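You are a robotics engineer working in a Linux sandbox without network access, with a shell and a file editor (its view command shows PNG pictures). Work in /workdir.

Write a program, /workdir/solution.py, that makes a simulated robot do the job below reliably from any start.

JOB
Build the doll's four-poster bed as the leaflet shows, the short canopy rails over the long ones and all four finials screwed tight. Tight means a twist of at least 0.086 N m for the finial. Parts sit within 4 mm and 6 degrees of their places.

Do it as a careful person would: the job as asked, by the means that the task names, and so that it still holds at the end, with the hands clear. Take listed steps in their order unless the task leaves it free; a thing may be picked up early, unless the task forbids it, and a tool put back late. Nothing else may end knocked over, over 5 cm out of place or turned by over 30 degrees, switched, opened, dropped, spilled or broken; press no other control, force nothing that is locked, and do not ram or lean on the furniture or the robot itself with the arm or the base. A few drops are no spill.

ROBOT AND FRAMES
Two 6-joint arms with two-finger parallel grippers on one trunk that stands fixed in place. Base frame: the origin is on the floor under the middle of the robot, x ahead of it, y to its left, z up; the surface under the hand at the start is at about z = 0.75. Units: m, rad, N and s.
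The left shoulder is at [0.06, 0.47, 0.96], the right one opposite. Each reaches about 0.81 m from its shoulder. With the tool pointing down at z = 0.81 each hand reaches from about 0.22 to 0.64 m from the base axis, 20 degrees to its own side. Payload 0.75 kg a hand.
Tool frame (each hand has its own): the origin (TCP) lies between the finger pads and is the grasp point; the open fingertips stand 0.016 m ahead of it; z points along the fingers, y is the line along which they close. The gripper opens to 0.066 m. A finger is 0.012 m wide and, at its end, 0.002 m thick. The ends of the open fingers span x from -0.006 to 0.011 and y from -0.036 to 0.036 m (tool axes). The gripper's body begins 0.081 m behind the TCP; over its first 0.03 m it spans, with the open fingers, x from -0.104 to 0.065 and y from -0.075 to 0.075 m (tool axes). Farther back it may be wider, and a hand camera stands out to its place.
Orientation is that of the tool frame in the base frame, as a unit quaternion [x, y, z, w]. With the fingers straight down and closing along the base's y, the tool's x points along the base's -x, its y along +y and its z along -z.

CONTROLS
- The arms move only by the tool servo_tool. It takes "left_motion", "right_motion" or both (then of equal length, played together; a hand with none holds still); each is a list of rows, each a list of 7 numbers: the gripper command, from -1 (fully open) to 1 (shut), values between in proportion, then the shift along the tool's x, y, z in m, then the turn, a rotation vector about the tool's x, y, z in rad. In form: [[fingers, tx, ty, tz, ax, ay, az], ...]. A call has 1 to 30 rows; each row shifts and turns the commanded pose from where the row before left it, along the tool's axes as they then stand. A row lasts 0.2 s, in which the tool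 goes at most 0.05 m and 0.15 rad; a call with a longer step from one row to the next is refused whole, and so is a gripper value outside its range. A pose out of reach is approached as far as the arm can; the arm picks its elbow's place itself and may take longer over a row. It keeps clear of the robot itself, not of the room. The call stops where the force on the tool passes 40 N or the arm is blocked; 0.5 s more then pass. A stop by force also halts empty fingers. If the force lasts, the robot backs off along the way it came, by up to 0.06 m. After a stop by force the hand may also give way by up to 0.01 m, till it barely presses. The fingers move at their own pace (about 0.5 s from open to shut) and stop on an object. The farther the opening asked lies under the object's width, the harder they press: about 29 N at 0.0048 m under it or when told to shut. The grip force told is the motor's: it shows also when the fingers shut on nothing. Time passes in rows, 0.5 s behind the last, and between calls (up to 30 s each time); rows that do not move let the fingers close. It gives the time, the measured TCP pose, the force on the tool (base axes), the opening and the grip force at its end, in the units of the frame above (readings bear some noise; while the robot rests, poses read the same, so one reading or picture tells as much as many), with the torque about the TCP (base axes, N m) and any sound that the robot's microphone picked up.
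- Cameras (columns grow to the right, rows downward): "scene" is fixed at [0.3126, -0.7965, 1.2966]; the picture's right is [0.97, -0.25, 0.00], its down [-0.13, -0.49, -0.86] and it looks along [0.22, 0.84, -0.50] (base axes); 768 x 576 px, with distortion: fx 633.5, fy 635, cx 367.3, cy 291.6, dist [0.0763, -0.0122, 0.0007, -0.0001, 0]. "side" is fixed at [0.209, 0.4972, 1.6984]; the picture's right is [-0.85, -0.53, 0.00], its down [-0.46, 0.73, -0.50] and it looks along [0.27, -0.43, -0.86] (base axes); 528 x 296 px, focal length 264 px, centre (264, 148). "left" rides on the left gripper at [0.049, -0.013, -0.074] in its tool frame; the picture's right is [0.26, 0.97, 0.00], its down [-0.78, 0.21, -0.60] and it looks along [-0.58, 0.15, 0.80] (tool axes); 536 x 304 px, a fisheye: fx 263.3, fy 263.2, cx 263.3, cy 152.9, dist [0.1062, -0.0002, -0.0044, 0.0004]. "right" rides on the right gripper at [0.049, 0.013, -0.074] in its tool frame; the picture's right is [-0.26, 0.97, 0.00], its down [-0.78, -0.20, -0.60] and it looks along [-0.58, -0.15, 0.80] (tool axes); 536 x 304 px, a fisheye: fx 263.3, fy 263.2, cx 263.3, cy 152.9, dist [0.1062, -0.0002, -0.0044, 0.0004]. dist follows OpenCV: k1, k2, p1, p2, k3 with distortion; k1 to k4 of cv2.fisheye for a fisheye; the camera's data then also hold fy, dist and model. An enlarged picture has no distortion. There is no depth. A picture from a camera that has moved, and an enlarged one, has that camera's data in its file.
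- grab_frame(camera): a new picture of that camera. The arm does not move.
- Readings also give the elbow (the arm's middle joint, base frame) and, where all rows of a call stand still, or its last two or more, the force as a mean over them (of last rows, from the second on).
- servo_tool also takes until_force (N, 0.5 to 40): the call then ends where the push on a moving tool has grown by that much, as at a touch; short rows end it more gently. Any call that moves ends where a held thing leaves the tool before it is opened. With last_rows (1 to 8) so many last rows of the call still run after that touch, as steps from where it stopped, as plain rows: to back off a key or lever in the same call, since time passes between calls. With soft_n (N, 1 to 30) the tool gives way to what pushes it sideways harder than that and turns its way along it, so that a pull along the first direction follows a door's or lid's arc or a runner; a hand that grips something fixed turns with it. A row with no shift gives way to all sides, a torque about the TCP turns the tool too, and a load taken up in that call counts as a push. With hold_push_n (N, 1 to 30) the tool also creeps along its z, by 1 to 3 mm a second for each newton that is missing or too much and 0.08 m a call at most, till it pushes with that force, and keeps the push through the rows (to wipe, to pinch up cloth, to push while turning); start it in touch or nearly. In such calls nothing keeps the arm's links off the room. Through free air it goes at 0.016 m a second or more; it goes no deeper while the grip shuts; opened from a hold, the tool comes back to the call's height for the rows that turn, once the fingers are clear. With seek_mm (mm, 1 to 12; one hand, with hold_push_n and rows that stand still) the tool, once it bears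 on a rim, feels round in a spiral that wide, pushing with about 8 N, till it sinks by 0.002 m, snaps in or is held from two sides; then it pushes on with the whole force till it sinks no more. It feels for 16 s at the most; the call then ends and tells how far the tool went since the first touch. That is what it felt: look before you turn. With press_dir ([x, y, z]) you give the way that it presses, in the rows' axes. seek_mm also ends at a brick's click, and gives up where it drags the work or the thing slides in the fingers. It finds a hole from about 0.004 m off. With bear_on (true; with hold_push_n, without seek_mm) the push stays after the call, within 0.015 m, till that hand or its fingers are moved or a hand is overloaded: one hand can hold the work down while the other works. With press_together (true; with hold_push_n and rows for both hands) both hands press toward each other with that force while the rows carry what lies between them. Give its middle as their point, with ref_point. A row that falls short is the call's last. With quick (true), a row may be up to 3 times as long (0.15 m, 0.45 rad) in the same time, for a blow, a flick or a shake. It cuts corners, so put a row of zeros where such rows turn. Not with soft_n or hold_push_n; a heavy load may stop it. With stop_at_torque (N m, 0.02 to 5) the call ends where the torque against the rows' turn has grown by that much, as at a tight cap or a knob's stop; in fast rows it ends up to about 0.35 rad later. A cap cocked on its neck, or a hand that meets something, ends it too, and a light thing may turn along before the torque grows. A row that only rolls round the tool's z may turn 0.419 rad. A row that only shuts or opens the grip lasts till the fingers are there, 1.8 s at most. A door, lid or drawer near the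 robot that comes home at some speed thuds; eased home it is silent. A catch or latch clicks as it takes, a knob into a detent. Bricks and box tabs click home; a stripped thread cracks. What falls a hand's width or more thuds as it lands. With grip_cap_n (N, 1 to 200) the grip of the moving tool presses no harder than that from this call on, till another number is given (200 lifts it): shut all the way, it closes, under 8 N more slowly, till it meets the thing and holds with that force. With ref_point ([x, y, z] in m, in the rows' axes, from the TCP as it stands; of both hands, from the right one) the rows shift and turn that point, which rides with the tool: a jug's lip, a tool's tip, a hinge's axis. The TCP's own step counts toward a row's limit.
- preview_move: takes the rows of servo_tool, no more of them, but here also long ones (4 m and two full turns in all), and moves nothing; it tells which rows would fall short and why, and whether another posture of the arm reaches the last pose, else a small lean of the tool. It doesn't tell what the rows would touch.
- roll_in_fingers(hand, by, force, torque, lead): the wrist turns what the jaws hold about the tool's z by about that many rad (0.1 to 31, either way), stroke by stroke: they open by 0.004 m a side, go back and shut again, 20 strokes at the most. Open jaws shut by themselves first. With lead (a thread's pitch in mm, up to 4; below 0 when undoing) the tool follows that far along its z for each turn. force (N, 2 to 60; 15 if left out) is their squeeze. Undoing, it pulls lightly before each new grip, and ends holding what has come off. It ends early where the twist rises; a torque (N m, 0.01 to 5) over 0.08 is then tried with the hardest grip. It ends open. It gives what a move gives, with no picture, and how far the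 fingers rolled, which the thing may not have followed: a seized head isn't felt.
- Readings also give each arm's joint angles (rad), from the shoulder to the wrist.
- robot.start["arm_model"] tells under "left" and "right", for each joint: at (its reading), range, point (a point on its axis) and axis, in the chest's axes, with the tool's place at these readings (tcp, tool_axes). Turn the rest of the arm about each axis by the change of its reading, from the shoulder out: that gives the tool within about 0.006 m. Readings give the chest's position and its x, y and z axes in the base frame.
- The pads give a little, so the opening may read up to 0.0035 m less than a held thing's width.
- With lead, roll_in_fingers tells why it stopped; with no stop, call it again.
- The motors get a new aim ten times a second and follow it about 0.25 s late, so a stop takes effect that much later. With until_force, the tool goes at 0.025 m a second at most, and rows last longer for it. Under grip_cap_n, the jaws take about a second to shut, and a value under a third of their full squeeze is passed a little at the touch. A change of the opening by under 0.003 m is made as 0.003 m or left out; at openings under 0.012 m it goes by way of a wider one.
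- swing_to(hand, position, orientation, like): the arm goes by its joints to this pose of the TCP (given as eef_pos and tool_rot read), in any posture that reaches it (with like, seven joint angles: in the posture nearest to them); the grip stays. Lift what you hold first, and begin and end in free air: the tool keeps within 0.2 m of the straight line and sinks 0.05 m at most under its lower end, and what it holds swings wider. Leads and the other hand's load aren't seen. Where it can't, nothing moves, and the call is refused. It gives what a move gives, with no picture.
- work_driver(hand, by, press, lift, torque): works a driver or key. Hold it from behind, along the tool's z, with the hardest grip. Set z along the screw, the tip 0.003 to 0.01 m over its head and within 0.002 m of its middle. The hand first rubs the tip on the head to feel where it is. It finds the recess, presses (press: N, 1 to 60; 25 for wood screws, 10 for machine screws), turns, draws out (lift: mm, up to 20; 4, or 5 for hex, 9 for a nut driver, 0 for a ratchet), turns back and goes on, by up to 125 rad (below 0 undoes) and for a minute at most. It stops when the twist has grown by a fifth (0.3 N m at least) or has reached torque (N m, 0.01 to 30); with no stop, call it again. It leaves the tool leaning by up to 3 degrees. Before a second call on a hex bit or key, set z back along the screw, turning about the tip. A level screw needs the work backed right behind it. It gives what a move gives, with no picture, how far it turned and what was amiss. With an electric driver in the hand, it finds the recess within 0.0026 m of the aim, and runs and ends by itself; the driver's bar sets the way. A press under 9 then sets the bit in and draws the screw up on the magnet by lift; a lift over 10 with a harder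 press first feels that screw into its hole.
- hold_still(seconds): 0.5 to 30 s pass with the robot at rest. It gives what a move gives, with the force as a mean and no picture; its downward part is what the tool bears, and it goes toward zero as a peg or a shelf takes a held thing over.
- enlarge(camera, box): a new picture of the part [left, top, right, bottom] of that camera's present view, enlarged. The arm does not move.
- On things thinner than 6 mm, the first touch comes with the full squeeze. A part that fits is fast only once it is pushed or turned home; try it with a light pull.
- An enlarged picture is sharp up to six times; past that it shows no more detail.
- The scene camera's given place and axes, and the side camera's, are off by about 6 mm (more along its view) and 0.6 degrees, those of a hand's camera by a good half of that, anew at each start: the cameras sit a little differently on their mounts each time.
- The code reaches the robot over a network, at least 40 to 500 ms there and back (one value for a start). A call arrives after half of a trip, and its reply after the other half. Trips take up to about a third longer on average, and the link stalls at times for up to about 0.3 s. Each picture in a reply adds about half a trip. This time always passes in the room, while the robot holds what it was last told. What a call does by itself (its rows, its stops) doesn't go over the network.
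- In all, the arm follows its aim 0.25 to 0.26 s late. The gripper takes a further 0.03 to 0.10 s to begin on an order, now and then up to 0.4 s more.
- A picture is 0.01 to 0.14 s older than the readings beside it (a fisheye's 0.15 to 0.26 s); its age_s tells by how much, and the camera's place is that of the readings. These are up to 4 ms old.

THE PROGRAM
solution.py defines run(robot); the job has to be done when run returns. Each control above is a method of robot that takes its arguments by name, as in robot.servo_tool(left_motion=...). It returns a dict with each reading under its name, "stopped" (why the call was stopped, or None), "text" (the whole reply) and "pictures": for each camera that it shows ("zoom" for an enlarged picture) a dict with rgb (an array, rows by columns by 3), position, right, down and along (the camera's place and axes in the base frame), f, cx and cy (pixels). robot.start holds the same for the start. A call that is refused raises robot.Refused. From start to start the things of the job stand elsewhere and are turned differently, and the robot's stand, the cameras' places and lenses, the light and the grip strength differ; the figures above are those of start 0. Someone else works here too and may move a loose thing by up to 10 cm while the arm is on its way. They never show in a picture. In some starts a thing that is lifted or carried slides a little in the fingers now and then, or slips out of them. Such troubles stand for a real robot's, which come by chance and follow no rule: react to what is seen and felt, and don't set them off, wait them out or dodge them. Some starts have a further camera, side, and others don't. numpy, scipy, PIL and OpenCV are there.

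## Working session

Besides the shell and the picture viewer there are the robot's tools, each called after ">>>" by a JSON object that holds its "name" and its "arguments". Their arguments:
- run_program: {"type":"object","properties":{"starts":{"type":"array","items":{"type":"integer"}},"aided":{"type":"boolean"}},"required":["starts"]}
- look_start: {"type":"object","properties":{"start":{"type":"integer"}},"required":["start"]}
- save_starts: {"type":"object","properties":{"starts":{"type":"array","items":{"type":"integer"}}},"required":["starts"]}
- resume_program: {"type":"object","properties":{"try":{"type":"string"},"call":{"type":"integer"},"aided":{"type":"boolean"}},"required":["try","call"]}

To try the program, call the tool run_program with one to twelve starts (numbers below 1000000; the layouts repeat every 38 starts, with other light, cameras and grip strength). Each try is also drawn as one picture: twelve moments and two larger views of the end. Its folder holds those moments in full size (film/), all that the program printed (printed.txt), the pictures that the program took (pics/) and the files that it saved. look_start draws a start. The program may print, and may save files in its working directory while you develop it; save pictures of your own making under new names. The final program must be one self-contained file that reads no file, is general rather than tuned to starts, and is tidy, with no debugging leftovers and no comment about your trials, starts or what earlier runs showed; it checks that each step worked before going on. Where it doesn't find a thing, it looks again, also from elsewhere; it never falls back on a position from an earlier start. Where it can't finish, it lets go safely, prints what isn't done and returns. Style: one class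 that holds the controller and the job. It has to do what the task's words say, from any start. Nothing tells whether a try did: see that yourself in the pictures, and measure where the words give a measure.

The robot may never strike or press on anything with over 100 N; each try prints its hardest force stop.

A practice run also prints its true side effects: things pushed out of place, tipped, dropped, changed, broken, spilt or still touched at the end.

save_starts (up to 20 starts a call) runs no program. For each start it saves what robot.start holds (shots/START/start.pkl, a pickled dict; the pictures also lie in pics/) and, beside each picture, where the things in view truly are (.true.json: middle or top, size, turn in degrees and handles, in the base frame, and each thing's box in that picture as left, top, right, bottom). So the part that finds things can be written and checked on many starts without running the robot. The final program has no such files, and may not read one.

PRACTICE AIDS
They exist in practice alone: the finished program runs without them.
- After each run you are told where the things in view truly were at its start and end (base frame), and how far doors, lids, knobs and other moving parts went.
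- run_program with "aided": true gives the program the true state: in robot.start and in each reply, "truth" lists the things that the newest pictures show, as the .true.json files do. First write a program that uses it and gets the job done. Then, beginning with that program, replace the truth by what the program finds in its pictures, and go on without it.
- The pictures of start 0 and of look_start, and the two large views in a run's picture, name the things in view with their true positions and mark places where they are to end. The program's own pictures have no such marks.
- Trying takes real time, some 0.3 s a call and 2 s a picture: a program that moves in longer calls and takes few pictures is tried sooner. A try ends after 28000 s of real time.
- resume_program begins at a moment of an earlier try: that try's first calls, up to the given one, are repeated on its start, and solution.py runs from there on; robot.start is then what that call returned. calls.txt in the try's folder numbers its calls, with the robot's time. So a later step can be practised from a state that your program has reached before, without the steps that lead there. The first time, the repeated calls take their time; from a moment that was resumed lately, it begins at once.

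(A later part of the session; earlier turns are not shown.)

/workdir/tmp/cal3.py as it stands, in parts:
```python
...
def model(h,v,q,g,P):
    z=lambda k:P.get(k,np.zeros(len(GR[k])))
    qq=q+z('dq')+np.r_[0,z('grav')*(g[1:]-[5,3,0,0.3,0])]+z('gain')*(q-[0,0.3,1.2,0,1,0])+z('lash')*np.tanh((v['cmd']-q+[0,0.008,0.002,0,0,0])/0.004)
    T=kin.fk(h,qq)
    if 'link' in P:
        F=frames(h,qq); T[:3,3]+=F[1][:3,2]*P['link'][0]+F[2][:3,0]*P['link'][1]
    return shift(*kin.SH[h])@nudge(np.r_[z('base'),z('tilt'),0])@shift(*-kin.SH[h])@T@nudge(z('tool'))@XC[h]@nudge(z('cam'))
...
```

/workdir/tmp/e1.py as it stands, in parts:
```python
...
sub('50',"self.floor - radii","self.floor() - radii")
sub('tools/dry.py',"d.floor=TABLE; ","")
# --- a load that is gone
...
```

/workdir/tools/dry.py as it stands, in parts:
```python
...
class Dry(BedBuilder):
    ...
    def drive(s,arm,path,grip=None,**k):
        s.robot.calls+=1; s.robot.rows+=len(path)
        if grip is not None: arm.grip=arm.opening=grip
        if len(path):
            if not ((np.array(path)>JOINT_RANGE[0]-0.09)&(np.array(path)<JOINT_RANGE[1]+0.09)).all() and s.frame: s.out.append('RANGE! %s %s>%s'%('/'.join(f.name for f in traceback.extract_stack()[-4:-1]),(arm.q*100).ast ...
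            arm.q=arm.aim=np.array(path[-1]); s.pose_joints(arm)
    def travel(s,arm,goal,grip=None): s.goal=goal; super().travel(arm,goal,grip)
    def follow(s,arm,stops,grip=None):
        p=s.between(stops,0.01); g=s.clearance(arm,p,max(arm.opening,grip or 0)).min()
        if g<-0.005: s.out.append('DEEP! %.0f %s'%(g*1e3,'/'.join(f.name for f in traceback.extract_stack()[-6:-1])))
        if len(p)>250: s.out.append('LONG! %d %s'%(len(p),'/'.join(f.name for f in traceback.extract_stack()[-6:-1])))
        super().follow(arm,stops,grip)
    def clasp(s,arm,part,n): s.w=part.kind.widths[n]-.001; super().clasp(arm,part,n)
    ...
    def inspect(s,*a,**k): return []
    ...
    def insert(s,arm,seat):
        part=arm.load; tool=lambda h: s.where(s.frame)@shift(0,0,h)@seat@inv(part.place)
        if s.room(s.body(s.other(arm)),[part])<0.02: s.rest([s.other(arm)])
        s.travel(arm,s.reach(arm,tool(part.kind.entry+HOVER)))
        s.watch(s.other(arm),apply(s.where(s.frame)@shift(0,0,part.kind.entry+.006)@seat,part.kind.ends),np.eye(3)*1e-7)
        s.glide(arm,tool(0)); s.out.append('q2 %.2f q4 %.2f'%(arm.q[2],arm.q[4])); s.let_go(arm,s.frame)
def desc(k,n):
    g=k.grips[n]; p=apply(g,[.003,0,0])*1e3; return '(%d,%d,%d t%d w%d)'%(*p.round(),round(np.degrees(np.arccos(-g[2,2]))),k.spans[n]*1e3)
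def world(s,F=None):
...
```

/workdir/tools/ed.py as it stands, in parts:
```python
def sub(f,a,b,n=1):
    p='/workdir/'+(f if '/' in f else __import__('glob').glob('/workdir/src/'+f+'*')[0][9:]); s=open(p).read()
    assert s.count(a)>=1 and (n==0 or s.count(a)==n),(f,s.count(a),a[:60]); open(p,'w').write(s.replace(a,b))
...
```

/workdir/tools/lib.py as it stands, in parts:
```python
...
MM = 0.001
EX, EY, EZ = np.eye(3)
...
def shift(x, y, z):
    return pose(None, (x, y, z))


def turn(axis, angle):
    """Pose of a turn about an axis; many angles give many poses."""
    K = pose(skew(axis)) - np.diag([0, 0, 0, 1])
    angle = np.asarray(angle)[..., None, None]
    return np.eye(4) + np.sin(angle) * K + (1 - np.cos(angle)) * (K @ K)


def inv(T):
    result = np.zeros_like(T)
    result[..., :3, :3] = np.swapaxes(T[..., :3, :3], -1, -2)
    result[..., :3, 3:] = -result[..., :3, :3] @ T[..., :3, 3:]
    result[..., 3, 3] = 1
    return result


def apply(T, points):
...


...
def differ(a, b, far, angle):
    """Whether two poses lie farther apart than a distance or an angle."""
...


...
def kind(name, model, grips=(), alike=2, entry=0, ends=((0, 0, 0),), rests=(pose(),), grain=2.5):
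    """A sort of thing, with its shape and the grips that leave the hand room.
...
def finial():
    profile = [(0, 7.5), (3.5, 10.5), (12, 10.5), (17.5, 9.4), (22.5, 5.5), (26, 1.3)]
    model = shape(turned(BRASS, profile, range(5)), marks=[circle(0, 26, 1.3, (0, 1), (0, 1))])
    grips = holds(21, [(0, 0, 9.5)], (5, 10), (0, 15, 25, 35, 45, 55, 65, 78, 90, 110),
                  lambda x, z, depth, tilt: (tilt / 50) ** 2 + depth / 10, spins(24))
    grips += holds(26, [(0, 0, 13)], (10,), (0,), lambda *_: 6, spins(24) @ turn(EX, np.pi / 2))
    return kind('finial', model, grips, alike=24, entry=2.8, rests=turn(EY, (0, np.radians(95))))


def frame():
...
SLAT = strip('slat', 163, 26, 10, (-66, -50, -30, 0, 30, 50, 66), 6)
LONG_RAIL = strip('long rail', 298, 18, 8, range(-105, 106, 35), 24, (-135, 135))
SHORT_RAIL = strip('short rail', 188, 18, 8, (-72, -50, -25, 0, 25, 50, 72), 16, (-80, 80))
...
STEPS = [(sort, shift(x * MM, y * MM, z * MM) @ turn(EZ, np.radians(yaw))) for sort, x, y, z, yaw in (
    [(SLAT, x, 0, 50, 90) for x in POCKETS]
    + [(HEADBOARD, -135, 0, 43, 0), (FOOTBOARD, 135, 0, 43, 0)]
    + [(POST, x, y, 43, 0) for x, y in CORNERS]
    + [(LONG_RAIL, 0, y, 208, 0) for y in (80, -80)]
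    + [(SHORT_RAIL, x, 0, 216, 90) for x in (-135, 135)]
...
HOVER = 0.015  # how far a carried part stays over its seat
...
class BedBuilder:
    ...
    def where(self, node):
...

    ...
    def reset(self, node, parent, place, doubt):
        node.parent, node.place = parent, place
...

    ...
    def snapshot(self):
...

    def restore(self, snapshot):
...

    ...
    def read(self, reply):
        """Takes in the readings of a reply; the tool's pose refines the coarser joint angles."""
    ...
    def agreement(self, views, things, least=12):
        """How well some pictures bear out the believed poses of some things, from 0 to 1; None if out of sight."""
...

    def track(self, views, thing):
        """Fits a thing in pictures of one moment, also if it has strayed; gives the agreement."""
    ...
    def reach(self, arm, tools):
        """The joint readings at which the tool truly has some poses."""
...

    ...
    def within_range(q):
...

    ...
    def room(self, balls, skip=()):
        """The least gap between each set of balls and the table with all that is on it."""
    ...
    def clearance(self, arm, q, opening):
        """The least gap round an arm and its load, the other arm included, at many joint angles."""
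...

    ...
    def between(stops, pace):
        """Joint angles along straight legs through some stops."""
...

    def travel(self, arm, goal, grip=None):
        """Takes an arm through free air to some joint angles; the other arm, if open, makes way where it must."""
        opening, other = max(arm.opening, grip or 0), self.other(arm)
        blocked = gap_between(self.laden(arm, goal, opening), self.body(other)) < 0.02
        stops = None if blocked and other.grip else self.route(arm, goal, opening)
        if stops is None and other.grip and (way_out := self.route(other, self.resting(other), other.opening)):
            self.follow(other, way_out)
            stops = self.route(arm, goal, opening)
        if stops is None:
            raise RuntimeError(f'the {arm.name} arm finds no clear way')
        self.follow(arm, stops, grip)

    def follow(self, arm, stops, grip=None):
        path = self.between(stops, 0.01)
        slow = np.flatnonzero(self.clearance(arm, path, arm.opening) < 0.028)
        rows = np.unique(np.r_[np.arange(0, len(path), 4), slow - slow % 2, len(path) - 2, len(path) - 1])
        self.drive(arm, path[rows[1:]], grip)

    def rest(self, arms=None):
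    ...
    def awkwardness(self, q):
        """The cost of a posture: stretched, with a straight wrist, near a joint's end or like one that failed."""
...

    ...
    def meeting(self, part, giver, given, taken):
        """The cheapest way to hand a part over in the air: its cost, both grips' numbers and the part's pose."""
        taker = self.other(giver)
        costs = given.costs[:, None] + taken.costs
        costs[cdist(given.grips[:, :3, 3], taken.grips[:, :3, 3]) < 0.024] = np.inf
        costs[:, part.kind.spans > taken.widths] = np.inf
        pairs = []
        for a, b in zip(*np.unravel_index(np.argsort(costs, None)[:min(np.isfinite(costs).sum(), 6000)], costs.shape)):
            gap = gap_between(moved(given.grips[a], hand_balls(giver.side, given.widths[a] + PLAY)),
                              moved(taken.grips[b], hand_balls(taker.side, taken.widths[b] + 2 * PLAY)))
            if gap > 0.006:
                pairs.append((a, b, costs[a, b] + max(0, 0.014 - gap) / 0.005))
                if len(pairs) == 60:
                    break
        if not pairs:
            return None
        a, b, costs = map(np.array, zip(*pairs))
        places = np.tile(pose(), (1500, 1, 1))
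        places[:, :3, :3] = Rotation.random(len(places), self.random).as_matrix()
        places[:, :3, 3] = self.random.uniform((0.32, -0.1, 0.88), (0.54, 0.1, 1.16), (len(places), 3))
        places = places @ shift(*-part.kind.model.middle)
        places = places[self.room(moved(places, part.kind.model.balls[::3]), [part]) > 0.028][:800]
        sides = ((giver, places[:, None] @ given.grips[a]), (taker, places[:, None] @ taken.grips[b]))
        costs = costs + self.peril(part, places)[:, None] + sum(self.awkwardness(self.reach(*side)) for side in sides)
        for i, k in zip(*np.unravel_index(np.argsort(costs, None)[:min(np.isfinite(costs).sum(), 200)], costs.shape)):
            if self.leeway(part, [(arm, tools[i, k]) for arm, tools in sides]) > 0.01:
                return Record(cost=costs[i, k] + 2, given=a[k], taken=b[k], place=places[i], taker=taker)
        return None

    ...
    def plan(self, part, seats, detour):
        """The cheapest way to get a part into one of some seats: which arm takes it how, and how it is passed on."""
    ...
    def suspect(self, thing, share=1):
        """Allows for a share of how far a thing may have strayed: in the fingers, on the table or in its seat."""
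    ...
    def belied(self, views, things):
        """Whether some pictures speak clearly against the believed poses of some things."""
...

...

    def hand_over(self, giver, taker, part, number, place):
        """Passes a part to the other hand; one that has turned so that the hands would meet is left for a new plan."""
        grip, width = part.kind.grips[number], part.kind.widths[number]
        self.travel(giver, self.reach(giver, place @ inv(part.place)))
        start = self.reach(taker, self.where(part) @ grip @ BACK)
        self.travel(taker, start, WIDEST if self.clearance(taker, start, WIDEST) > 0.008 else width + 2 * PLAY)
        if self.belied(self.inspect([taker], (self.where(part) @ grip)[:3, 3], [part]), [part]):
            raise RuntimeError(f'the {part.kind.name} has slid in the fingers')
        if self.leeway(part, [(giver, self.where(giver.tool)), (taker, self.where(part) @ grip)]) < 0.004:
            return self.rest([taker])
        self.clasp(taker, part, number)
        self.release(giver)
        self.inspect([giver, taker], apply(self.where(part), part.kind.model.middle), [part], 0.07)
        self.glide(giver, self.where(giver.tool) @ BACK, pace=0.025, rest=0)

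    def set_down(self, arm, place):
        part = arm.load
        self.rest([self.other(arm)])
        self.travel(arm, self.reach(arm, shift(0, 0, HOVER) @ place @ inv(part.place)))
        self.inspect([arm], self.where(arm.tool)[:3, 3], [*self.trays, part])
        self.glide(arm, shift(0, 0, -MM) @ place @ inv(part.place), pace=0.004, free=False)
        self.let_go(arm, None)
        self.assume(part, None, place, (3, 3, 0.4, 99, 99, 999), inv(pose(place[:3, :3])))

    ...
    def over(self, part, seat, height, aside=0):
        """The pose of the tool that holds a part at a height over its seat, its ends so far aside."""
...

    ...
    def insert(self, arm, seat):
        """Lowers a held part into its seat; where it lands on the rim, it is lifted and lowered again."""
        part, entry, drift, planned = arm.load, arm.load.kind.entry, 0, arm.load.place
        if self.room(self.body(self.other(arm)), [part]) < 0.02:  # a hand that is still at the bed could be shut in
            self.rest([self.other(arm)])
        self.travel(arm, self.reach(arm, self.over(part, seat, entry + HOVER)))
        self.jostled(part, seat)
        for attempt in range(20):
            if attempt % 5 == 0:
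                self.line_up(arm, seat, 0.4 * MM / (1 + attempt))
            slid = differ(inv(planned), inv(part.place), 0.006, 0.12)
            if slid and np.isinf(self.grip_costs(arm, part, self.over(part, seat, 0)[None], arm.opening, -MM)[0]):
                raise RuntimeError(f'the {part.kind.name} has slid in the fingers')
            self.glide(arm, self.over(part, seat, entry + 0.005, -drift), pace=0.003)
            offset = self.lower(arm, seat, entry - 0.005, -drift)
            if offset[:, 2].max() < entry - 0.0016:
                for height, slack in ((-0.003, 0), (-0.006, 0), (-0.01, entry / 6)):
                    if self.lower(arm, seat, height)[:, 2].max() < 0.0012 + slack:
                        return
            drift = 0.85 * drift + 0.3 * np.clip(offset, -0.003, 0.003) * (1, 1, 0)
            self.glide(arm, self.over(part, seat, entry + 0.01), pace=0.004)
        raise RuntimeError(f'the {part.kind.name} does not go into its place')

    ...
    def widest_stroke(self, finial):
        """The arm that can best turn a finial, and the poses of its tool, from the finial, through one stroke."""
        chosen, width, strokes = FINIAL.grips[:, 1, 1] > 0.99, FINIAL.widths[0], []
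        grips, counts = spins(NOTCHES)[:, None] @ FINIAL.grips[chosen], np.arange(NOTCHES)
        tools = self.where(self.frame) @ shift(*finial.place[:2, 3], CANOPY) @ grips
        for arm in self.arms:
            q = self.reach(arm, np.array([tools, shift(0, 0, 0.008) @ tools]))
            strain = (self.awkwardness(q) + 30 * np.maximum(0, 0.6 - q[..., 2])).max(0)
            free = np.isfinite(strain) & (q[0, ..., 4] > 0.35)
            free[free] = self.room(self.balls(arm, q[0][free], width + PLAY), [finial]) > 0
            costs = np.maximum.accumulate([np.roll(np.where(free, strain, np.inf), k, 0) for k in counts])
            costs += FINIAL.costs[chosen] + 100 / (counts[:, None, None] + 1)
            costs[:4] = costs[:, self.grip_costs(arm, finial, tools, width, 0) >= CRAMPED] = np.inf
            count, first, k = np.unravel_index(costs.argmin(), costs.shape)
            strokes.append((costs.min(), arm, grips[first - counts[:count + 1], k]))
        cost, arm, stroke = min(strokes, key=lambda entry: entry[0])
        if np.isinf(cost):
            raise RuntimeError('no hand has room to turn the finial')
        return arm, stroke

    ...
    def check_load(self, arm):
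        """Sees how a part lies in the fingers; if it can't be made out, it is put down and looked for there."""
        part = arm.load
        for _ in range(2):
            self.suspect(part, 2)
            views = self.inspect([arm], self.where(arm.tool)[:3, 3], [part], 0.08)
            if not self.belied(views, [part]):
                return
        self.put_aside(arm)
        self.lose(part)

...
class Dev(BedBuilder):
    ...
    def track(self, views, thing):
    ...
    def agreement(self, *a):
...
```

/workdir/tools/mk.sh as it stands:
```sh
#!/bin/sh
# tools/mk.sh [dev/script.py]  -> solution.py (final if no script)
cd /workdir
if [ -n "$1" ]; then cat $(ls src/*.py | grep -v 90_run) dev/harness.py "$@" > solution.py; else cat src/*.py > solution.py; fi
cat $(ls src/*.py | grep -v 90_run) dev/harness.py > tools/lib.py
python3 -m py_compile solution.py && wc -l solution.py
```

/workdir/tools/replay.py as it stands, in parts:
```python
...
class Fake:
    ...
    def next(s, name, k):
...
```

View /workdir/tmp/a.png

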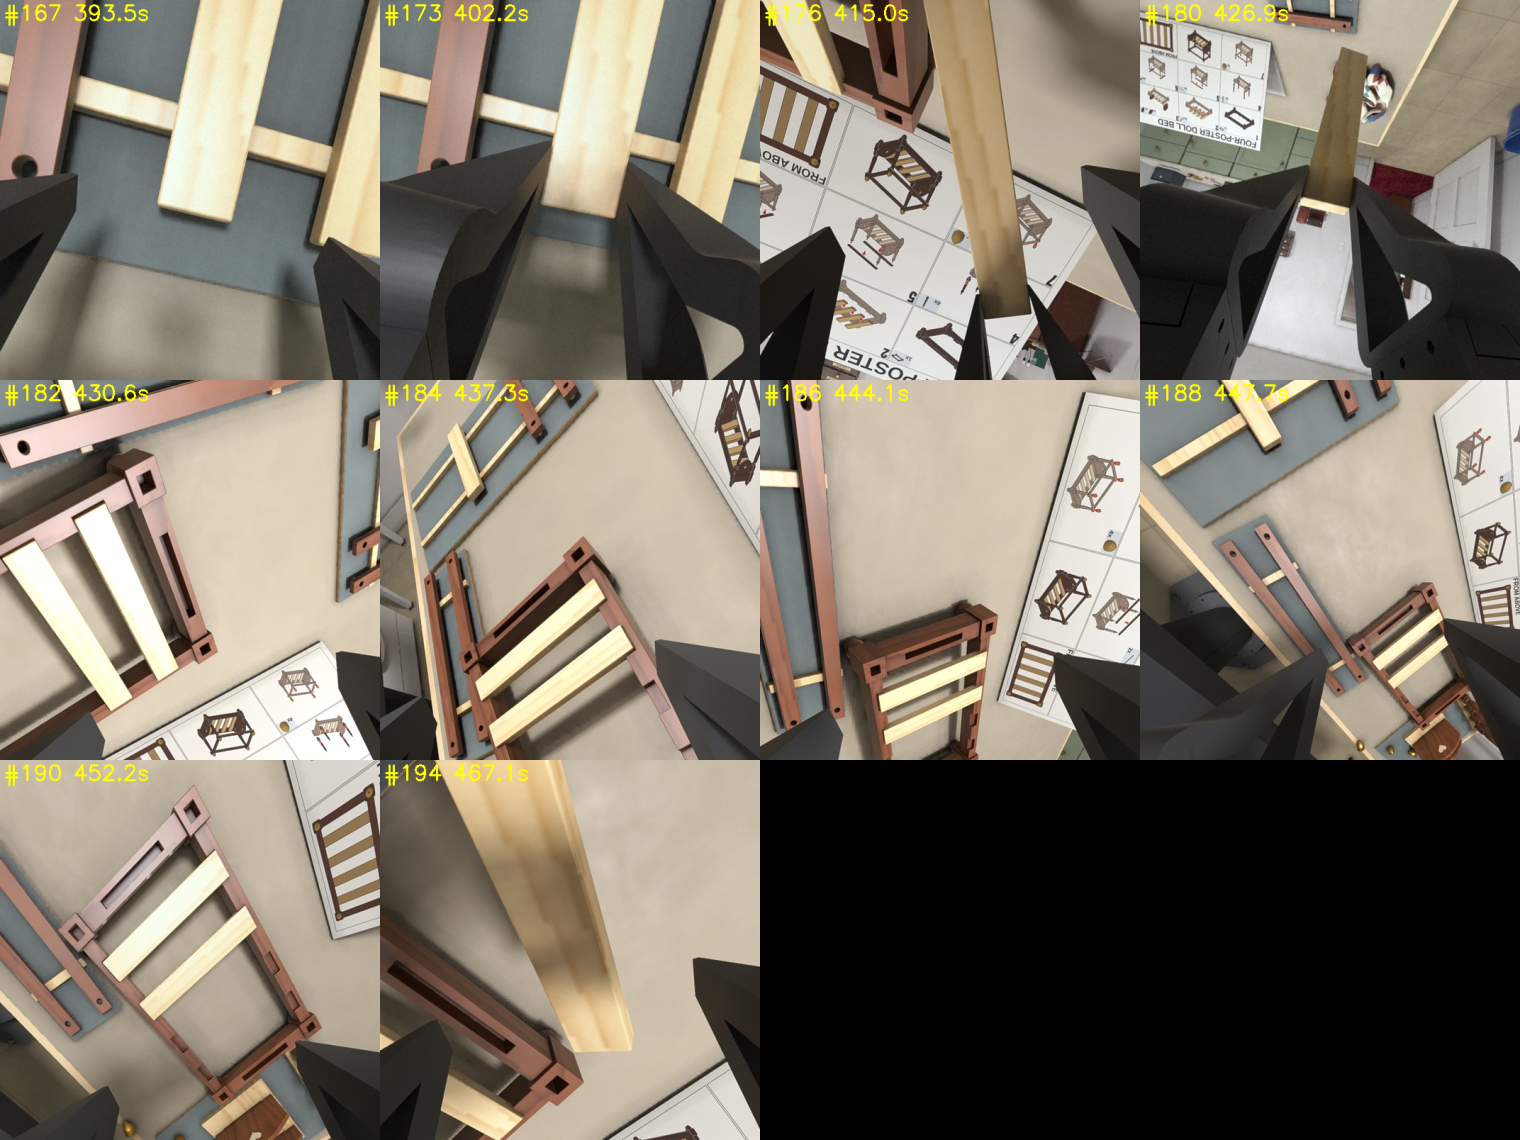

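```bash
cd /workdir && cat dev/rec.py dev/drop.py; cat dev/harness.py | head -70; cat tools/drops.sh; grep -n "^SURE\|^CREDIBLE\|CREDIBLE, " src/*.py; grep -n "def differ" -A5 src/10*.py; grep -n "def batches" -A4 src/*.py
```

```text
# ================================================================ development recorder
import pickle, os, time
class Rec:
    def __init__(s, robot):
        s.r = robot; s.start = robot.start; s.Refused = robot.Refused; s.n = 0; s.f = open('rec.pkl', 'wb'); s.put('start', {}, robot.start)
    def put(s, name, k, r):
        q = dict(r); q['pictures'] = {c: {a: b for a, b in p.items() if a != 'rgb'} for c, p in (r.get('pictures') or {}).items()}
        pickle.dump((s.n, name, k, q), s.f); s.f.flush()
    def __getattr__(s, name):
        def call(**k):
            if os.path.exists('/workdir/dev/STOP'): raise KeyError('stop')
            try: r = getattr(s.r, name)(**k)
            except s.Refused as e: s.put(name, k, {'refused': str(e)}); raise
            s.n += 1; s.put(name, k, r); return r
        return call
def run(robot):
    BedBuilder(Rec(robot)).build()
class Drop(Dev):
    armed = None; lifted = False
    def command(self, arm, aims, grip=None, **o):
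        if self.armed is not None and arm.load and self.lifted:
            if self.armed >= len(aims): self.armed -= len(aims); return super().command(arm, aims, grip, **o)
            n, self.armed = self.armed, None
            aims = list(aims[:n + 2]); path = [arm.aim] + aims
            tools = links(np.array(path))[-1]; rows = []
            for k, step in enumerate(inv(tools[:-1]) @ tools[1:]):
                g = 1.0 if k < len(aims) - 2 else 1 - 2 * (arm.opening + .006) / WIDEST
                m = 2 if np.linalg.norm(twist(step)[:3]) > .049 or np.linalg.norm(twist(step)[3:]) > .149 else 1
                rows += [[float(g), *(twist(step) / m).tolist()]] * m
            self.read(self.robot.servo_tool(**{arm.name + '_motion': rows})); arm.aim = path[-1]
            self.say('INJECTED drop of', arm.load.kind.name, arm.load.number, apply(self.where(arm.load), arm.load.kind.model.middle) * 1e3)
            raise RuntimeError('injected')
        return super().command(arm, aims, grip, **o)
    def pick(self, arm, part, n):
        self.lifted = False; self.armed = None
        if part.number not in self.victims and self.dice.random() < self.odds[part.kind.name]: self.armed = int(self.dice.integers(1, 8))
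        self.victims.append(part.number)
        super().pick(arm, part, n); self.lifted = True
    def tasks(self):
        return [t for t in super().tasks() if t[1] not in (self.tighten, self.check) and not (t[1] == self.install and any(t[2] is STEPS[k] for k in self.skipped)) and not (t[1] == self.search and t[2][0] in self.gone)]
    def tell(self):
        for t in self.robot.truth:
            if t['tilt'] > 3 and t['name'] != 'finial': self.say('truth', t['name'], np.array(t['centre']) * 1e3, t['yaw'], t['tilt'])
    def search(self, thing):
        super().search(thing); self.tell()
        if self.is_lost(thing): self.say('GONE', thing.kind.name, thing.number)
def run(robot):
    import json
    cfg = json.load(open('/workdir/dev/cfg.json'))
    d = Drop(robot); d.until = 90; d.victims, d.skipped, d.gone = [], cfg.get('skip', []), []; d.odds = cfg['odds']
    d.dice = np.random.default_rng(int(os.getcwd().split('start')[-1]))
    sys.stdout = open('out.txt', 'w')
    try:
        fails, shaken = [], False
        while tasks := d.tasks():
            w, m, a = ('recover', d.recover, ()) if shaken else tasks[0]
            shaken = not d.attempt(w, m, *a)
            k = next((k for k, s in enumerate(STEPS) for t in tasks if t[2] is s), -1); fails += [k] * shaken
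            d.shunned = d.shunned + [a.q for a in d.arms] if shaken else [] if m == d.install else d.shunned
            if fails.count(k) > 3:
                d.say('GIVEUP', k); d.skipped.append(k); d.gone += filter(d.is_lost, d.things)
                if 5 < k < 14 or k < 0: break
    except Exception: traceback.print_exc(file=sys.stdout)
    d.dump('end')


# ================================================================ development harness
import pickle, time, io, os, sys, traceback
cv2.setNumThreads(1)
try:
    import threadpoolctl; threadpoolctl.threadpool_limits(1)
except Exception: pass
np.set_printoptions(precision=1, suppress=True, linewidth=200)
KINDS = {k.name: k for k in [FRAME, POST, FINIAL, HEADBOARD, FOOTBOARD, SLAT, LONG_RAIL, SHORT_RAIL, ROBOT_STAND, LEAFLET] + TRAYS}
class Pk(pickle.Pickler):
    def persistent_id(self, o):
        if isinstance(o, Record) and KINDS.get(getattr(o, 'name', None)) is o: return o.name
class Un(pickle.Unpickler):
    def persistent_load(self, n): return KINDS[n]
class Spy:
    def __init__(s, robot): s.r = robot; s.start = robot.start; s.Refused = robot.Refused; s.n = 0; s.truth = {}; s.f = open('replies.pkl', 'wb'); s.last = robot.start
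    def __getattr__(s, name):
        def call(**k):
            r = getattr(s.r, name)(**k); s.n += 1; s.last = r
            pickle.dump((s.n, name, k, {a: b for a, b in r.items() if a not in ('pictures', 'truth', 'text')} | {'truth': [(t['name'], t['centre'], t['yaw'], t['tilt']) for t in r.get('truth') or []] if name == 'enlarge' else None}), s.f); s.f.flush()
            if r.get('truth'): s.truth = r['truth']
            pass
            for l in r['text'].split('\n'):
                if not l.startswith(('left_', 'right_', 'chest', 'clock', 'stops so far')) and 'joints allow' not in l and name != 'enlarge': print('#%d' % s.n, 'TEXT', l[:300], file=open('log.txt', 'a'))
            return r
        return call
def desc(k, n):
    g = k.grips[n]; p = apply(g, [.003, 0, 0]) * 1e3; return '(%d,%d,%d t%d w%d)' % (*p.round(), round(np.degrees(np.arccos(-g[2, 2]))), k.spans[n] * 1e3)
class Dev(BedBuilder):
    def __init__(self, robot, state=None):
        os.makedirs('st', exist_ok=True); os.makedirs('ov', exist_ok=True)
        if state is None: super().__init__(Spy(robot))
        else:
            self.__dict__.update(Un(open(state, 'rb')).load()); self.__dict__.pop('floor', 0); self.__dict__.setdefault('shunned', []); self.bases = [self.frame] + self.trays
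            if robot is not None: self.robot = Spy(robot); self.read(robot.start)
            else: self.robot = Record(n=0, truth={})
    def dump(self, name, **more):
        Pk(open('st/%s.pkl' % name, 'wb')).dump({**{k: v for k, v in vars(self).items() if k not in ('robot', 'fits')}, **more})
    def say(self, *a): print('#%d' % self.robot.n, *a, flush=True, file=open('log.txt', 'a') if isinstance(self.robot, Spy) else sys.stdout)
    def develop(self, arm, picture):
        if isinstance(self.robot, Spy): self.dump('v%04d' % self.robot.n, shot=(arm.name, {**picture, 'rgb': cv2.imencode('.jpg', picture['rgb'], [cv2.IMWRITE_JPEG_QUALITY, 97, cv2.IMWRITE_JPEG_SAMPLING_FACTOR, cv2.IMWRITE_JPEG_SAMPLING_FACTOR_444])[1]}))
        view = super().develop(arm, picture); view.n = self.robot.n; view.arm = arm
        view.canvas = cv2.resize(picture['rgb'][..., ::-1], None, fx=2, fy=2, interpolation=cv2.INTER_CUBIC)
        m = cv2.resize((view.arm_depth < 5).astype(np.uint8), view.canvas.shape[1::-1], interpolation=cv2.INTER_NEAREST)
        cv2.drawContours(view.canvas, cv2.findContours(m, cv2.RETR_LIST, cv2.CHAIN_APPROX_NONE)[0], -1, (255, 0, 255), 1)
        cv2.imwrite('ov/%04d.jpg' % view.n, view.canvas)
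        return view
    def match(self, view, thing, *a):
        fit = super().match(view, thing, *a)
        if fit: fit.view, fit.thing = view, thing; self.__dict__.setdefault('fits', []).append(fit); del self.fits[:-40]
        return fit
    def paint(self, fit, used, tell=True):
        if getattr(self, 'quiet', False): return
        for u, w in zip(fit.marks.pixel, fit.matched):
            c = ((0, 255, 0) if w > 0.3 else (255, 255, 0)) if used else (0, 0, 255)
            cv2.circle(fit.view.canvas, tuple(np.rint(((u + 0.5) * 2 - 0.5) * 4).astype(int)), 6, c, -1, cv2.LINE_AA, 2)
        cv2.imwrite('ov/%04d.jpg' % fit.view.n, fit.view.canvas)
        mid = adjoint(shift(*-fit.thing.kind.model.middle)) @ fit.step
        if tell: self.say('   see' if used else '   REJ', fit.view.arm.name[0], fit.thing.kind.name, fit.thing.number, 'n%d q%.2f s%.1f' % (len(fit.matched), fit.quality, fit.surprise), mid * 1e3)
    def learn(self, rates, information, pull):
        for fit in getattr(self, 'fits', []):
            if fit.information is information: self.paint(fit, True)
        super().learn(rates, information, pull)
    def observe(self, view, thing):
        fit = super().observe(view, thing)
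        if fit and fit.quality <= CREDIBLE: self.paint(fit, False)
        return fit
    def track(self, views, thing):
        self.quiet, self.trail, was, t = True, [], thing.place, time.process_time()
#!/bin/sh
# drops.sh run [start]
for r in $(printf '/workdir/runs/%03d_start%s' $1 "${2:-*}"); do for d in $r; do echo "-- $d"; grep -E "INJECTED|FOUND [^f]|FOUND foot|MISHAP R.*[^d]'\)|MISHAP [^R]|GONE|GIVEUP|SHOVE|truth" $d/log.txt | grep -v injected | sed 's/  */ /g; s/\[ /[/g; s/RuntimeError//' | cut -c1-140; done; done
src/25_pictures.py:8:CREDIBLE, SURE = 0.5, 0.6  # shares of a thing's edges that a picture bears out
87:def differ(a, b, far, angle):
88-    """Whether two poses lie farther apart than a distance or an angle."""
89-    return np.linalg.norm(twist(inv(a) @ b) / np.repeat((far, angle), 3)) > 1
90-
91-
92-def adjoint(T):
src/10_geom.py:235:def batches(chosen, size=4000):
src/10_geom.py-236-    """The numbers of the chosen entries, a batch at a time."""
src/10_geom.py-237-    numbers = np.flatnonzero(chosen)
src/10_geom.py-238-    return [numbers[first:first + size] for first in range(0, len(numbers), size)]
src/10_geom.py-239-
```

```bash
cd /workdir && cat tools/ed.py && python3 - <<'E'
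import sys; sys.path.insert(0,'tools'); from ed import *
sub('50','''    def travel(self, arm, goal, grip=None):
        """Takes an arm through free air to some joint angles; the other arm, if open, makes way where it must."""
        opening, other = max(arm.opening, grip or 0), self.other(arm)
''','''    def paced(self, arm, stops):
        """A path through some stops, with shorter steps where there is little room."""
        path = self.between(stops, 0.01)
        slow = np.flatnonzero(self.clearance(arm, path, arm.opening) < 0.028)
        return path[np.unique(np.r_[np.arange(0, len(path), 4), slow - slow % 2, len(path) - 2, len(path) - 1])[1:]]

    def clear_path(self, arm, goal, opening):
        """A path through free air to some joint angles; the other arm, if open, makes way where it must."""
        other = self.other(arm)
''')
sub('50','''            self.follow(other, way_out)
''','''            self.drive(other, self.paced(other, way_out))
''')
sub('50','''        self.follow(arm, stops, grip)

    def follow(self, arm, stops, grip=None):
        path = self.between(stops, 0.01)
        slow = np.flatnonzero(self.clearance(arm, path, arm.opening) < 0.028)
        rows = np.unique(np.r_[np.arange(0, len(path), 4), slow - slow % 2, len(path) - 2, len(path) - 1])
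        self.drive(arm, path[rows[1:]], grip)
''','''        return self.paced(arm, stops)

    def travel(self, arm, goal, grip=None):
        self.drive(arm, self.clear_path(arm, goal, max(arm.opening, grip or 0)), grip)
''')
sub('75','''    def hand_over(self,''','''    def gauge_load(self, arm):
        """Sees how a part lies in the fingers, also if it has swung far; tells whether it can be made out."""
        part, pads = arm.load, shift(3 * MM, 0, 0.01)
        views = self.inspect([arm], self.where(arm.tool)[:3, 3], [part], 0.08)
        quality, before = self.agreement(views, [part]) or 0, self.snapshot()
        outcomes = [(max(quality + 0.15, 0.7), before)]
        for swing in (0.5, -0.5, 1, -1, 1.5, -1.5) if quality < 0.7 else ():
            part.place = pads @ turn(EY, swing) @ inv(pads) @ part.place
            self.suspect(part)
            self.track(views, part)
            outcomes.append((self.agreement(views, [part], 40) or 0, self.snapshot()))
            self.restore(before)
        self.restore(max(outcomes, key=lambda outcome: outcome[0])[1])
        return not self.belied(views, [part])

    def carry(self, arm, place):
        """Takes a held part to a pose; one that juts out is watched on the way, since it could swing down."""
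        part = arm.load
        juts = np.hypot(*(apply(self.where(part), part.kind.model.middle) - self.where(arm.tool)[:3, 3])[:2]) > 0.04
        for _ in range(4):
            grip = inv(part.place)
            path = self.clear_path(arm, self.reach(arm, place @ grip), arm.opening)
            for leg in np.array_split(path, max(1, juts * (len(path) - 1) // 2)):
                self.drive(arm, leg)
                if juts and self.gauge_load(arm) and differ(grip, inv(part.place), 0.01, 0.1):
                    break
            else:
                return
            touched = self.clearance(arm, leg, arm.opening).min() < 0
            if touched or not self.within_range(self.reach(arm, place @ inv(part.place))):
                break
        raise RuntimeError(f'the {part.kind.name} has slid in the fingers')

    def hand_over(self,''')
sub('75','''self.travel(giver, self.reach(giver, place @ inv(part.place)))''','''self.carry(giver, place)''')
sub('75','''self.travel(arm, self.reach(arm, shift(0, 0, HOVER) @ place @ inv(part.place)))''','''self.carry(arm, shift(0, 0, HOVER) @ place)''')
sub('76','''self.travel(arm, self.reach(arm, self.over(part, seat, entry + HOVER)))''','''self.carry(arm, self.over(part, seat, entry + HOVER) @ part.place)''')
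sub('80','''            views = self.inspect([arm], self.where(arm.tool)[:3, 3], [part], 0.08)
            if not self.belied(views, [part]):
''','''            if self.gauge_load(arm):
''')
sub('80','''"""Sees how a part lies in the fingers; if it can't be made out, it is put down and looked for there."""''','''"""Looks at a held part afresh; if it can't be made out, it is put down and looked for there."""''')
sub('20','(0, 15, 25, 35, 45, 55, 65, 78, 90, 110)','(0, 15, 25, 35, 45, 50, 55, 60, 65, 70, 78, 90, 110)')
s=open('tools/dry.py').read()
s=s.replace("def follow(s,arm,stops,grip=None):","def paced(s,arm,stops,grip=None):").replace("super().follow(arm,stops,grip)","return super().paced(arm,stops)")
open('tools/dry.py','w').write(s)
E
grep -n "follow" dev/*.py tools/*.py src/*.py | grep -v lib.py; tools/mk.sh; cat > tmp/st.py <<'E'
import sys; sys.path.insert(0,'/workdir/tools')
from dry import *
d=world(28); used=[]
for sort,seat in STEPS:
    p=next(x for x in d.things if x.kind is sort and x.parent is not d.frame); d.reset(p,d.frame,seat,.1)
f=d.finials[0]; F=d.frame.place; rng=np.random.default_rng(0)
for dx in (-0.04,-0.02,0,0.01,0.02,0.03,0.04,0.05):
    d.frame.place=shift(.8*dx,-.6*dx,0)@F; out=[]
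    for k in range(8):
        for a in d.arms: a.offsets=rng.normal(0,np.array((18,10,8,50,30,35))/1e3)*(k>0)
        try: a,g=d.widest_stroke(f); out.append('%s%d/t%.0f'%(a.name[0],len(g),np.degrees(np.arccos(-g[0][2,2]))))
        except RuntimeError: out.append('NONE')
    print('%.3f'%np.hypot(*(d.where(f)[:3,3]-d.arms[0].shoulder)[:2]),*out,flush=True)
E
python3 tmp/st.py
```

```text
def sub(f,a,b,n=1):
    p='/workdir/'+(f if '/' in f else __import__('glob').glob('/workdir/src/'+f+'*')[0][9:]); s=open(p).read()
    assert s.count(a)>=1 and (n==0 or s.count(a)==n),(f,s.count(a),a[:60]); open(p,'w').write(s.replace(a,b))
def fn(f,name,new):
    "replace a whole function or method"
    import re
    p='/workdir/'+(f if '/' in f else __import__('glob').glob('/workdir/src/'+f+'*')[0][9:]); L=open(p).read().split('\n')
    i=[k for k,l in enumerate(L) if re.match(r'\s*def '+name+r'\(',l)]; assert len(i)==1,(name,i); i=i[0]
    ind=len(L[i])-len(L[i].lstrip()); j=i+1
    while j<len(L) and (not L[j].strip() or len(L[j])-len(L[j].lstrip())>ind): j+=1
    while not L[j-1].strip(): j-=1
    if L[i-1].strip().startswith('@'): i-=1
    L[i:j]=new.strip('\n').split('\n') if new else []
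    if not new: del L[i-(1 if ind else 2):i]
    open(p,'w').write('\n'.join(L))
2158 solution.py
0.697 l10/t55 l10/t55 l10/t55 l10/t55 l10/t55 l10/t55 l10/t55 l10/t55
0.717 l8/t55 l8/t55 l8/t55 l8/t55 l8/t55 l8/t55 l8/t55 l8/t55
0.737 l6/t60 l6/t60 l6/t60 l6/t60 l6/t60 l6/t60 l6/t60 l6/t60
0.747 l5/t60 l5/t60 l5/t60 l5/t60 l5/t60 l5/t60 l5/t60 l5/t60
0.757 NONE l5/t65 l5/t65 NONE l5/t65 NONE l5/t65 NONE
0.767 l5/t65 NONE l5/t65 l5/t65 NONE NONE l5/t65 NONE
0.777 NONE NONE NONE NONE NONE NONE NONE NONE
0.787 NONE NONE NONE NONE NONE NONE NONE NONE
```

```bash
cd /workdir && python3 - <<'E'
import sys; sys.path.insert(0,'tools'); from ed import *
sub('77','''            strain = (self.awkwardness(q) + 30 * np.maximum(0, 0.6 - q[..., 2])).max(0)
            free = np.isfinite(strain) & (q[0, ..., 4] > 0.35)
''','''            strain = (self.awkwardness(q) + 30 * np.maximum(0, 0.6 - q[..., 2])).max(0) + 5 * (q[0, ..., 4] < 0.35)
            free = np.isfinite(strain) & (q[0, ..., 4] > 0.26)
''')
sub('77','costs[:4] =','costs[:3] =')
E
tools/mk.sh; python3 tmp/st.py
```

```text
2158 solution.py
0.697 l10/t55 l10/t55 l10/t55 l10/t55 l10/t55 l10/t55 l10/t55 l10/t55
0.717 l8/t55 l8/t55 l8/t55 l8/t55 l8/t55 l8/t55 l8/t55 l8/t55
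0.737 l6/t60 l6/t60 l6/t60 l6/t60 l6/t60 l6/t60 l6/t60 l6/t60
0.747 l5/t60 l5/t60 l5/t60 l5/t60 l5/t60 l5/t60 l5/t60 l5/t60
0.757 l5/t65 l5/t65 l5/t65 l5/t65 l5/t65 l5/t65 l5/t65 l5/t65
0.767 l4/t65 l4/t65 l4/t65 l4/t65 l4/t65 l4/t65 l4/t65 l4/t65
0.777 NONE NONE NONE NONE NONE NONE NONE NONE
0.787 NONE NONE NONE NONE NONE NONE NONE NONE
```

```bash
cd /workdir && cat > tmp/eg.py <<'E'
import sys; sys.path.insert(0,'/workdir/tools')
from dry import *
for s in map(int,sys.argv[1:]):
    d=world(s)
    for k,(sort,seat) in enumerate(STEPS[:14]):
        parts=[x for x in d.things if x.kind is sort and x.parent is not d.frame]; p=parts[0]
        if sort in (SLAT,SHORT_RAIL,LONG_RAIL):
            c0=sort.costs.copy(); x=np.abs(apply(sort.grips,[[.003,0,.01]])[:,0,0]); out=[]
            for lim in (1,0.72,0.5):
                sort.costs=c0+100*(x>lim*sort.model.bounds[1][0])
                pl=min((d.plan(q,seat@sort.alike,0) for q in parts),key=lambda w:w.cost)
                out.append('%.1f %s%s %s'%(pl.cost,pl.arm.name[0],desc(sort,pl.given),desc(sort,pl.taken) if hasattr(pl,'taken') else ''))
                if lim==1: p=pl.part
                if x[pl.given]<0.5*sort.model.bounds[1][0]: break
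            sort.costs=c0
            if len(out)>1: print(s,k,sort.name,' | '.join(out),flush=True)
        d.reset(p,d.frame,seat,.1)
E
export OPENBLAS_NUM_THREADS=1; python3 tmp/eg.py 29 28 5 > tmp/e1.txt & python3 tmp/eg.py 17 0 16 > tmp/e2.txt; wait; cat tmp/e1.txt tmp/e2.txt
```

```text
29 3 slat 7.7 l(-74,0,15 t40 w26) (31,0,12 t10 w26) | 7.8 l(-36,0,16 t30 w26) (33,0,11 t30 w26)
29 10 long rail 7.6 l(-115,0,13 t50 w18)  | 9.9 r(0,0,18 t0 w18) (76,0,8 t60 w18)
29 13 short rail 8.7 l(-81,0,14 t40 w18) (2,0,11 t20 w18) | 9.3 l(-32,0,16 t30 w18) (28,0,10 t30 w18)
28 3 slat 7.7 l(-74,0,15 t40 w26) (31,0,12 t10 w26) | 7.7 l(36,0,16 t30 w26) (-52,0,12 t20 w26)
28 13 short rail 35.9 l(-72,-2,14 t14 w19) (54,0,10 t30 w18) | 39.4 l(-25,-2,14 t14 w19) (30,9,4 t90 w8)
17 3 slat 7.8 l(70,0,17 t20 w26) (-32,0,12 t20 w26) | 7.7 l(-36,0,16 t30 w26) (52,0,12 t20 w26)
17 13 short rail 13.3 l(-75,-1,14 t16 w18) (28,0,10 t30 w18) | 14.2 l(-30,-1,13 t31 w18) (52,0,11 t20 w18)
0 10 long rail 9.2 r(117,0,11 t60 w18)  | 10.1 l(-30,0,17 t20 w18) (38,-10,4 t90 w8)
0 13 short rail 9.0 l(-77,0,17 t20 w18) (27,0,11 t20 w18) | 9.1 l(-32,0,16 t30 w18) (28,0,10 t30 w18)
16 1 slat 7.8 l(-74,0,15 t40 w26) (32,0,12 t20 w26) | 8.0 l(-36,0,16 t30 w26) (32,0,12 t20 w26)
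16 2 slat 7.6 l(-72,0,16 t30 w26) (32,0,12 t20 w26) | 7.9 l(-36,0,16 t30 w26) (52,0,12 t20 w26)
16 3 slat 7.8 l(72,0,16 t30 w26) (-30,0,12 t0 w26) | 7.8 l(36,0,16 t30 w26) (-52,0,12 t20 w26)
16 10 long rail 7.0 r(114,0,14 t40 w18)  | 7.0 r(114,0,14 t40 w18)  | 8.5 r(74,0,9 t40 w18) 
16 13 short rail 9.1 l(-81,0,14 t40 w18) (26,0,11 t10 w18) | 9.8 l(-32,0,16 t30 w18) (28,0,10 t30 w18)
```

```bash
cd /workdir && python3 - <<'E'
import sys; sys.path.insert(0,'tools'); from ed import *
sub('70','''        taker = self.other(giver)
        costs = given.costs[:, None] + taken.costs
''','''        taker, off_centre = self.other(giver), np.hypot(given.grips[:, None, 0, 3], taken.grips[:, 0, 3])
        costs = given.costs[:, None] + taken.costs + (off_centre / 0.06) ** 2 - 0.5
''')
sub('70','''(off_centre / 0.06) ** 2 - 0.5''','''(off_centre / 0.06) ** 2''')
sub('70','''cost=costs[i, k] + 2, given''','''cost=costs[i, k] + 1.6, given''')
E
tools/mk.sh; export OPENBLAS_NUM_THREADS=1; python3 tools/dry.py -v 29 28 5 > tmp/e1.txt 2>&1 & python3 tools/dry.py -v 17 0 16 > tmp/e2.txt 2>&1; wait; cat tmp/e1.txt tmp/e2.txt | grep -E "over |calls|FAIL|!|long"
```

```text
2158 solution.py
  29 2 slat pick l(-8,0,15 t40 w26) over r(33,0,11 t30 w26) q2 1.42 q4 0.69 2.5s
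  29 3 slat pick l(-8,0,15 t40 w26) over r(33,0,11 t30 w26) q2 1.62 q4 0.56 2.1s
  29 4 headboard pick r(0,-44,75 t15 w8) over l(0,0,87 t45 w8) q2 1.37 q4 0.88 2.4s
  29 10 long rail pick l(-115,0,13 t50 w18) q2 0.81 q4 1.10 1.9s
  29 11 long rail pick r(5,0,17 t20 w18) q2 1.08 q4 1.30 1.3s
  29 13 short rail pick l(-32,0,16 t30 w18) over r(28,0,10 t30 w18) q2 1.54 q4 0.88 2.8s
29 [510. -52.] calls 193 rows 2029 overs 4 downs 1 cpu 39 r17/t45 l43/t0 r43/t0 l14/t45
  28 1 slat pick l(8,0,15 t40 w26) over r(-33,0,11 t30 w26) q2 1.05 q4 0.88 2.9s
  28 2 slat pick l(8,0,15 t40 w26) over r(-33,0,11 t30 w26) q2 1.33 q4 0.72 3.7s
  28 3 slat pick l(8,0,15 t40 w26) over r(-33,0,11 t30 w26) q2 1.55 q4 0.59 2.4s
  28 4 headboard pick r(0,-22,84 t15 w8) over l(0,22,84 t60 w8) q2 1.16 q4 0.81 2.2s
  28 10 long rail pick l(-9,0,14 t40 w18) over r(35,-10,4 t90 w8) q2 1.35 q4 0.91 2.8s
  28 11 long rail pick r(5,0,17 t20 w18) q2 0.97 q4 1.35 1.1s
  28 13 short rail pick l(-72,-2,14 t14 w19) over r(4,0,9 t40 w18) q2 1.56 q4 0.72 3.3s
28 [ 570. -102.] calls 211 rows 2079 overs 6 downs 0 cpu 37 l6/t60 r15/t45 l17/t45 r43/t0
  5 4 headboard pick r(0,-22,84 t60 w8) LONG! 264 pick/pick/travel/travel/clear_path over l(0,22,84 t15 w8) q2 1.64 q4 0.89 2.4s
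  5 6 post pick r(0,0,72 t65 w19) over l(0,0,158 t20 w18) q2 1.08 q4 1.21 4.8s
  5 7 post pick r(0,0,128 t20 w15) over l(0,0,72 t65 w19) q2 2.24 q4 0.95 3.3s
  5 10 long rail pick l(-39,0,9 t40 w18) q2 0.86 q4 1.24 1.8s
  5 11 long rail pick l(-35,0,11 t0 w18) q2 1.09 q4 1.51 1.3s
  5 13 short rail pick l(-30,0,17 t20 w18) over r(29,0,9 t40 w18) q2 1.01 q4 1.04 2.0s
5 [516. 106.] calls 193 rows 2170 overs 4 downs 2 cpu 52 l20/t35 r8/t55 l43/t0 r18/t35
  17 2 slat pick l(-6,0,16 t30 w26) over r(34,0,10 t40 w26) q2 0.99 q4 0.82 2.9s
  17 3 slat pick l(-8,0,15 t40 w26) over r(33,0,11 t30 w26) q2 1.14 q4 0.80 1.9s
  17 4 headboard pick r(0,-22,84 t60 w8) over l(0,22,84 t15 w8) q2 0.92 q4 1.20 3.9s
  17 6 post pick r(0,0,72 t65 w19) over l(0,0,158 t50 w18) q2 1.09 q4 0.54 4.0s
  17 10 long rail pick l(-42,0,16 t30 w18) over r(3,-10,4 t90 w8) q2 0.90 q4 0.61 2.8s
  17 11 long rail pick r(9,0,14 t40 w18) q2 0.85 q4 1.17 1.2s
  17 13 short rail pick l(-30,-1,13 t31 w18) over r(28,0,10 t30 w18) q2 1.09 q4 1.07 2.0s
17 [574.  -3.] calls 202 rows 2105 overs 6 downs 2 cpu 49 l12/t55 l22/t25 r12/t55 r22/t25
  0 4 headboard pick r(0,-22,84 t60 w8) over l(0,22,84 t15 w8) q2 1.44 q4 0.95 2.4s
  0 6 post pick r(0,0,72 t80 w19) over l(0,0,128 t20 w15) q2 0.86 q4 1.18 5.8s
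  0 10 long rail pick r(117,0,11 t60 w18) q2 0.88 q4 1.07 2.1s
  0 11 long rail pick l(-5,0,17 t20 w18) q2 1.07 q4 1.30 0.8s
  0 13 short rail pick l(-30,0,17 t20 w18) over r(29,0,9 t40 w18) q2 1.28 q4 1.05 2.3s
0 [512.  51.] calls 177 rows 1835 overs 3 downs 1 cpu 48 l16/t45 r14/t50 l43/t0 r43/t0
  16 1 slat pick l(8,0,15 t40 w26) over r(-33,0,11 t30 w26) q2 1.23 q4 0.84 3.4s
  16 2 slat pick l(-8,0,15 t40 w26) over r(33,0,11 t30 w26) q2 1.49 q4 0.70 2.3s
  16 3 slat pick l(-36,0,16 t30 w26) over r(4,0,10 t40 w26) q2 1.72 q4 0.52 2.8s
  16 4 headboard pick r(0,-22,84 t15 w8) over l(0,22,84 t60 w8) q2 1.40 q4 0.84 1.7s
  16 10 long rail pick r(114,0,14 t40 w18) q2 0.83 q4 1.38 1.8s
  16 11 long rail pick r(35,0,11 t0 w18) q2 1.01 q4 1.54 1.0s
  16 13 short rail pick l(-32,0,16 t30 w18) over r(28,0,10 t30 w18) q2 1.66 q4 0.87 3.4s
16 [520. -91.] calls 183 rows 2042 overs 5 downs 0 cpu 36 l11/t55 r18/t45 r42/t0 l19/t35
```

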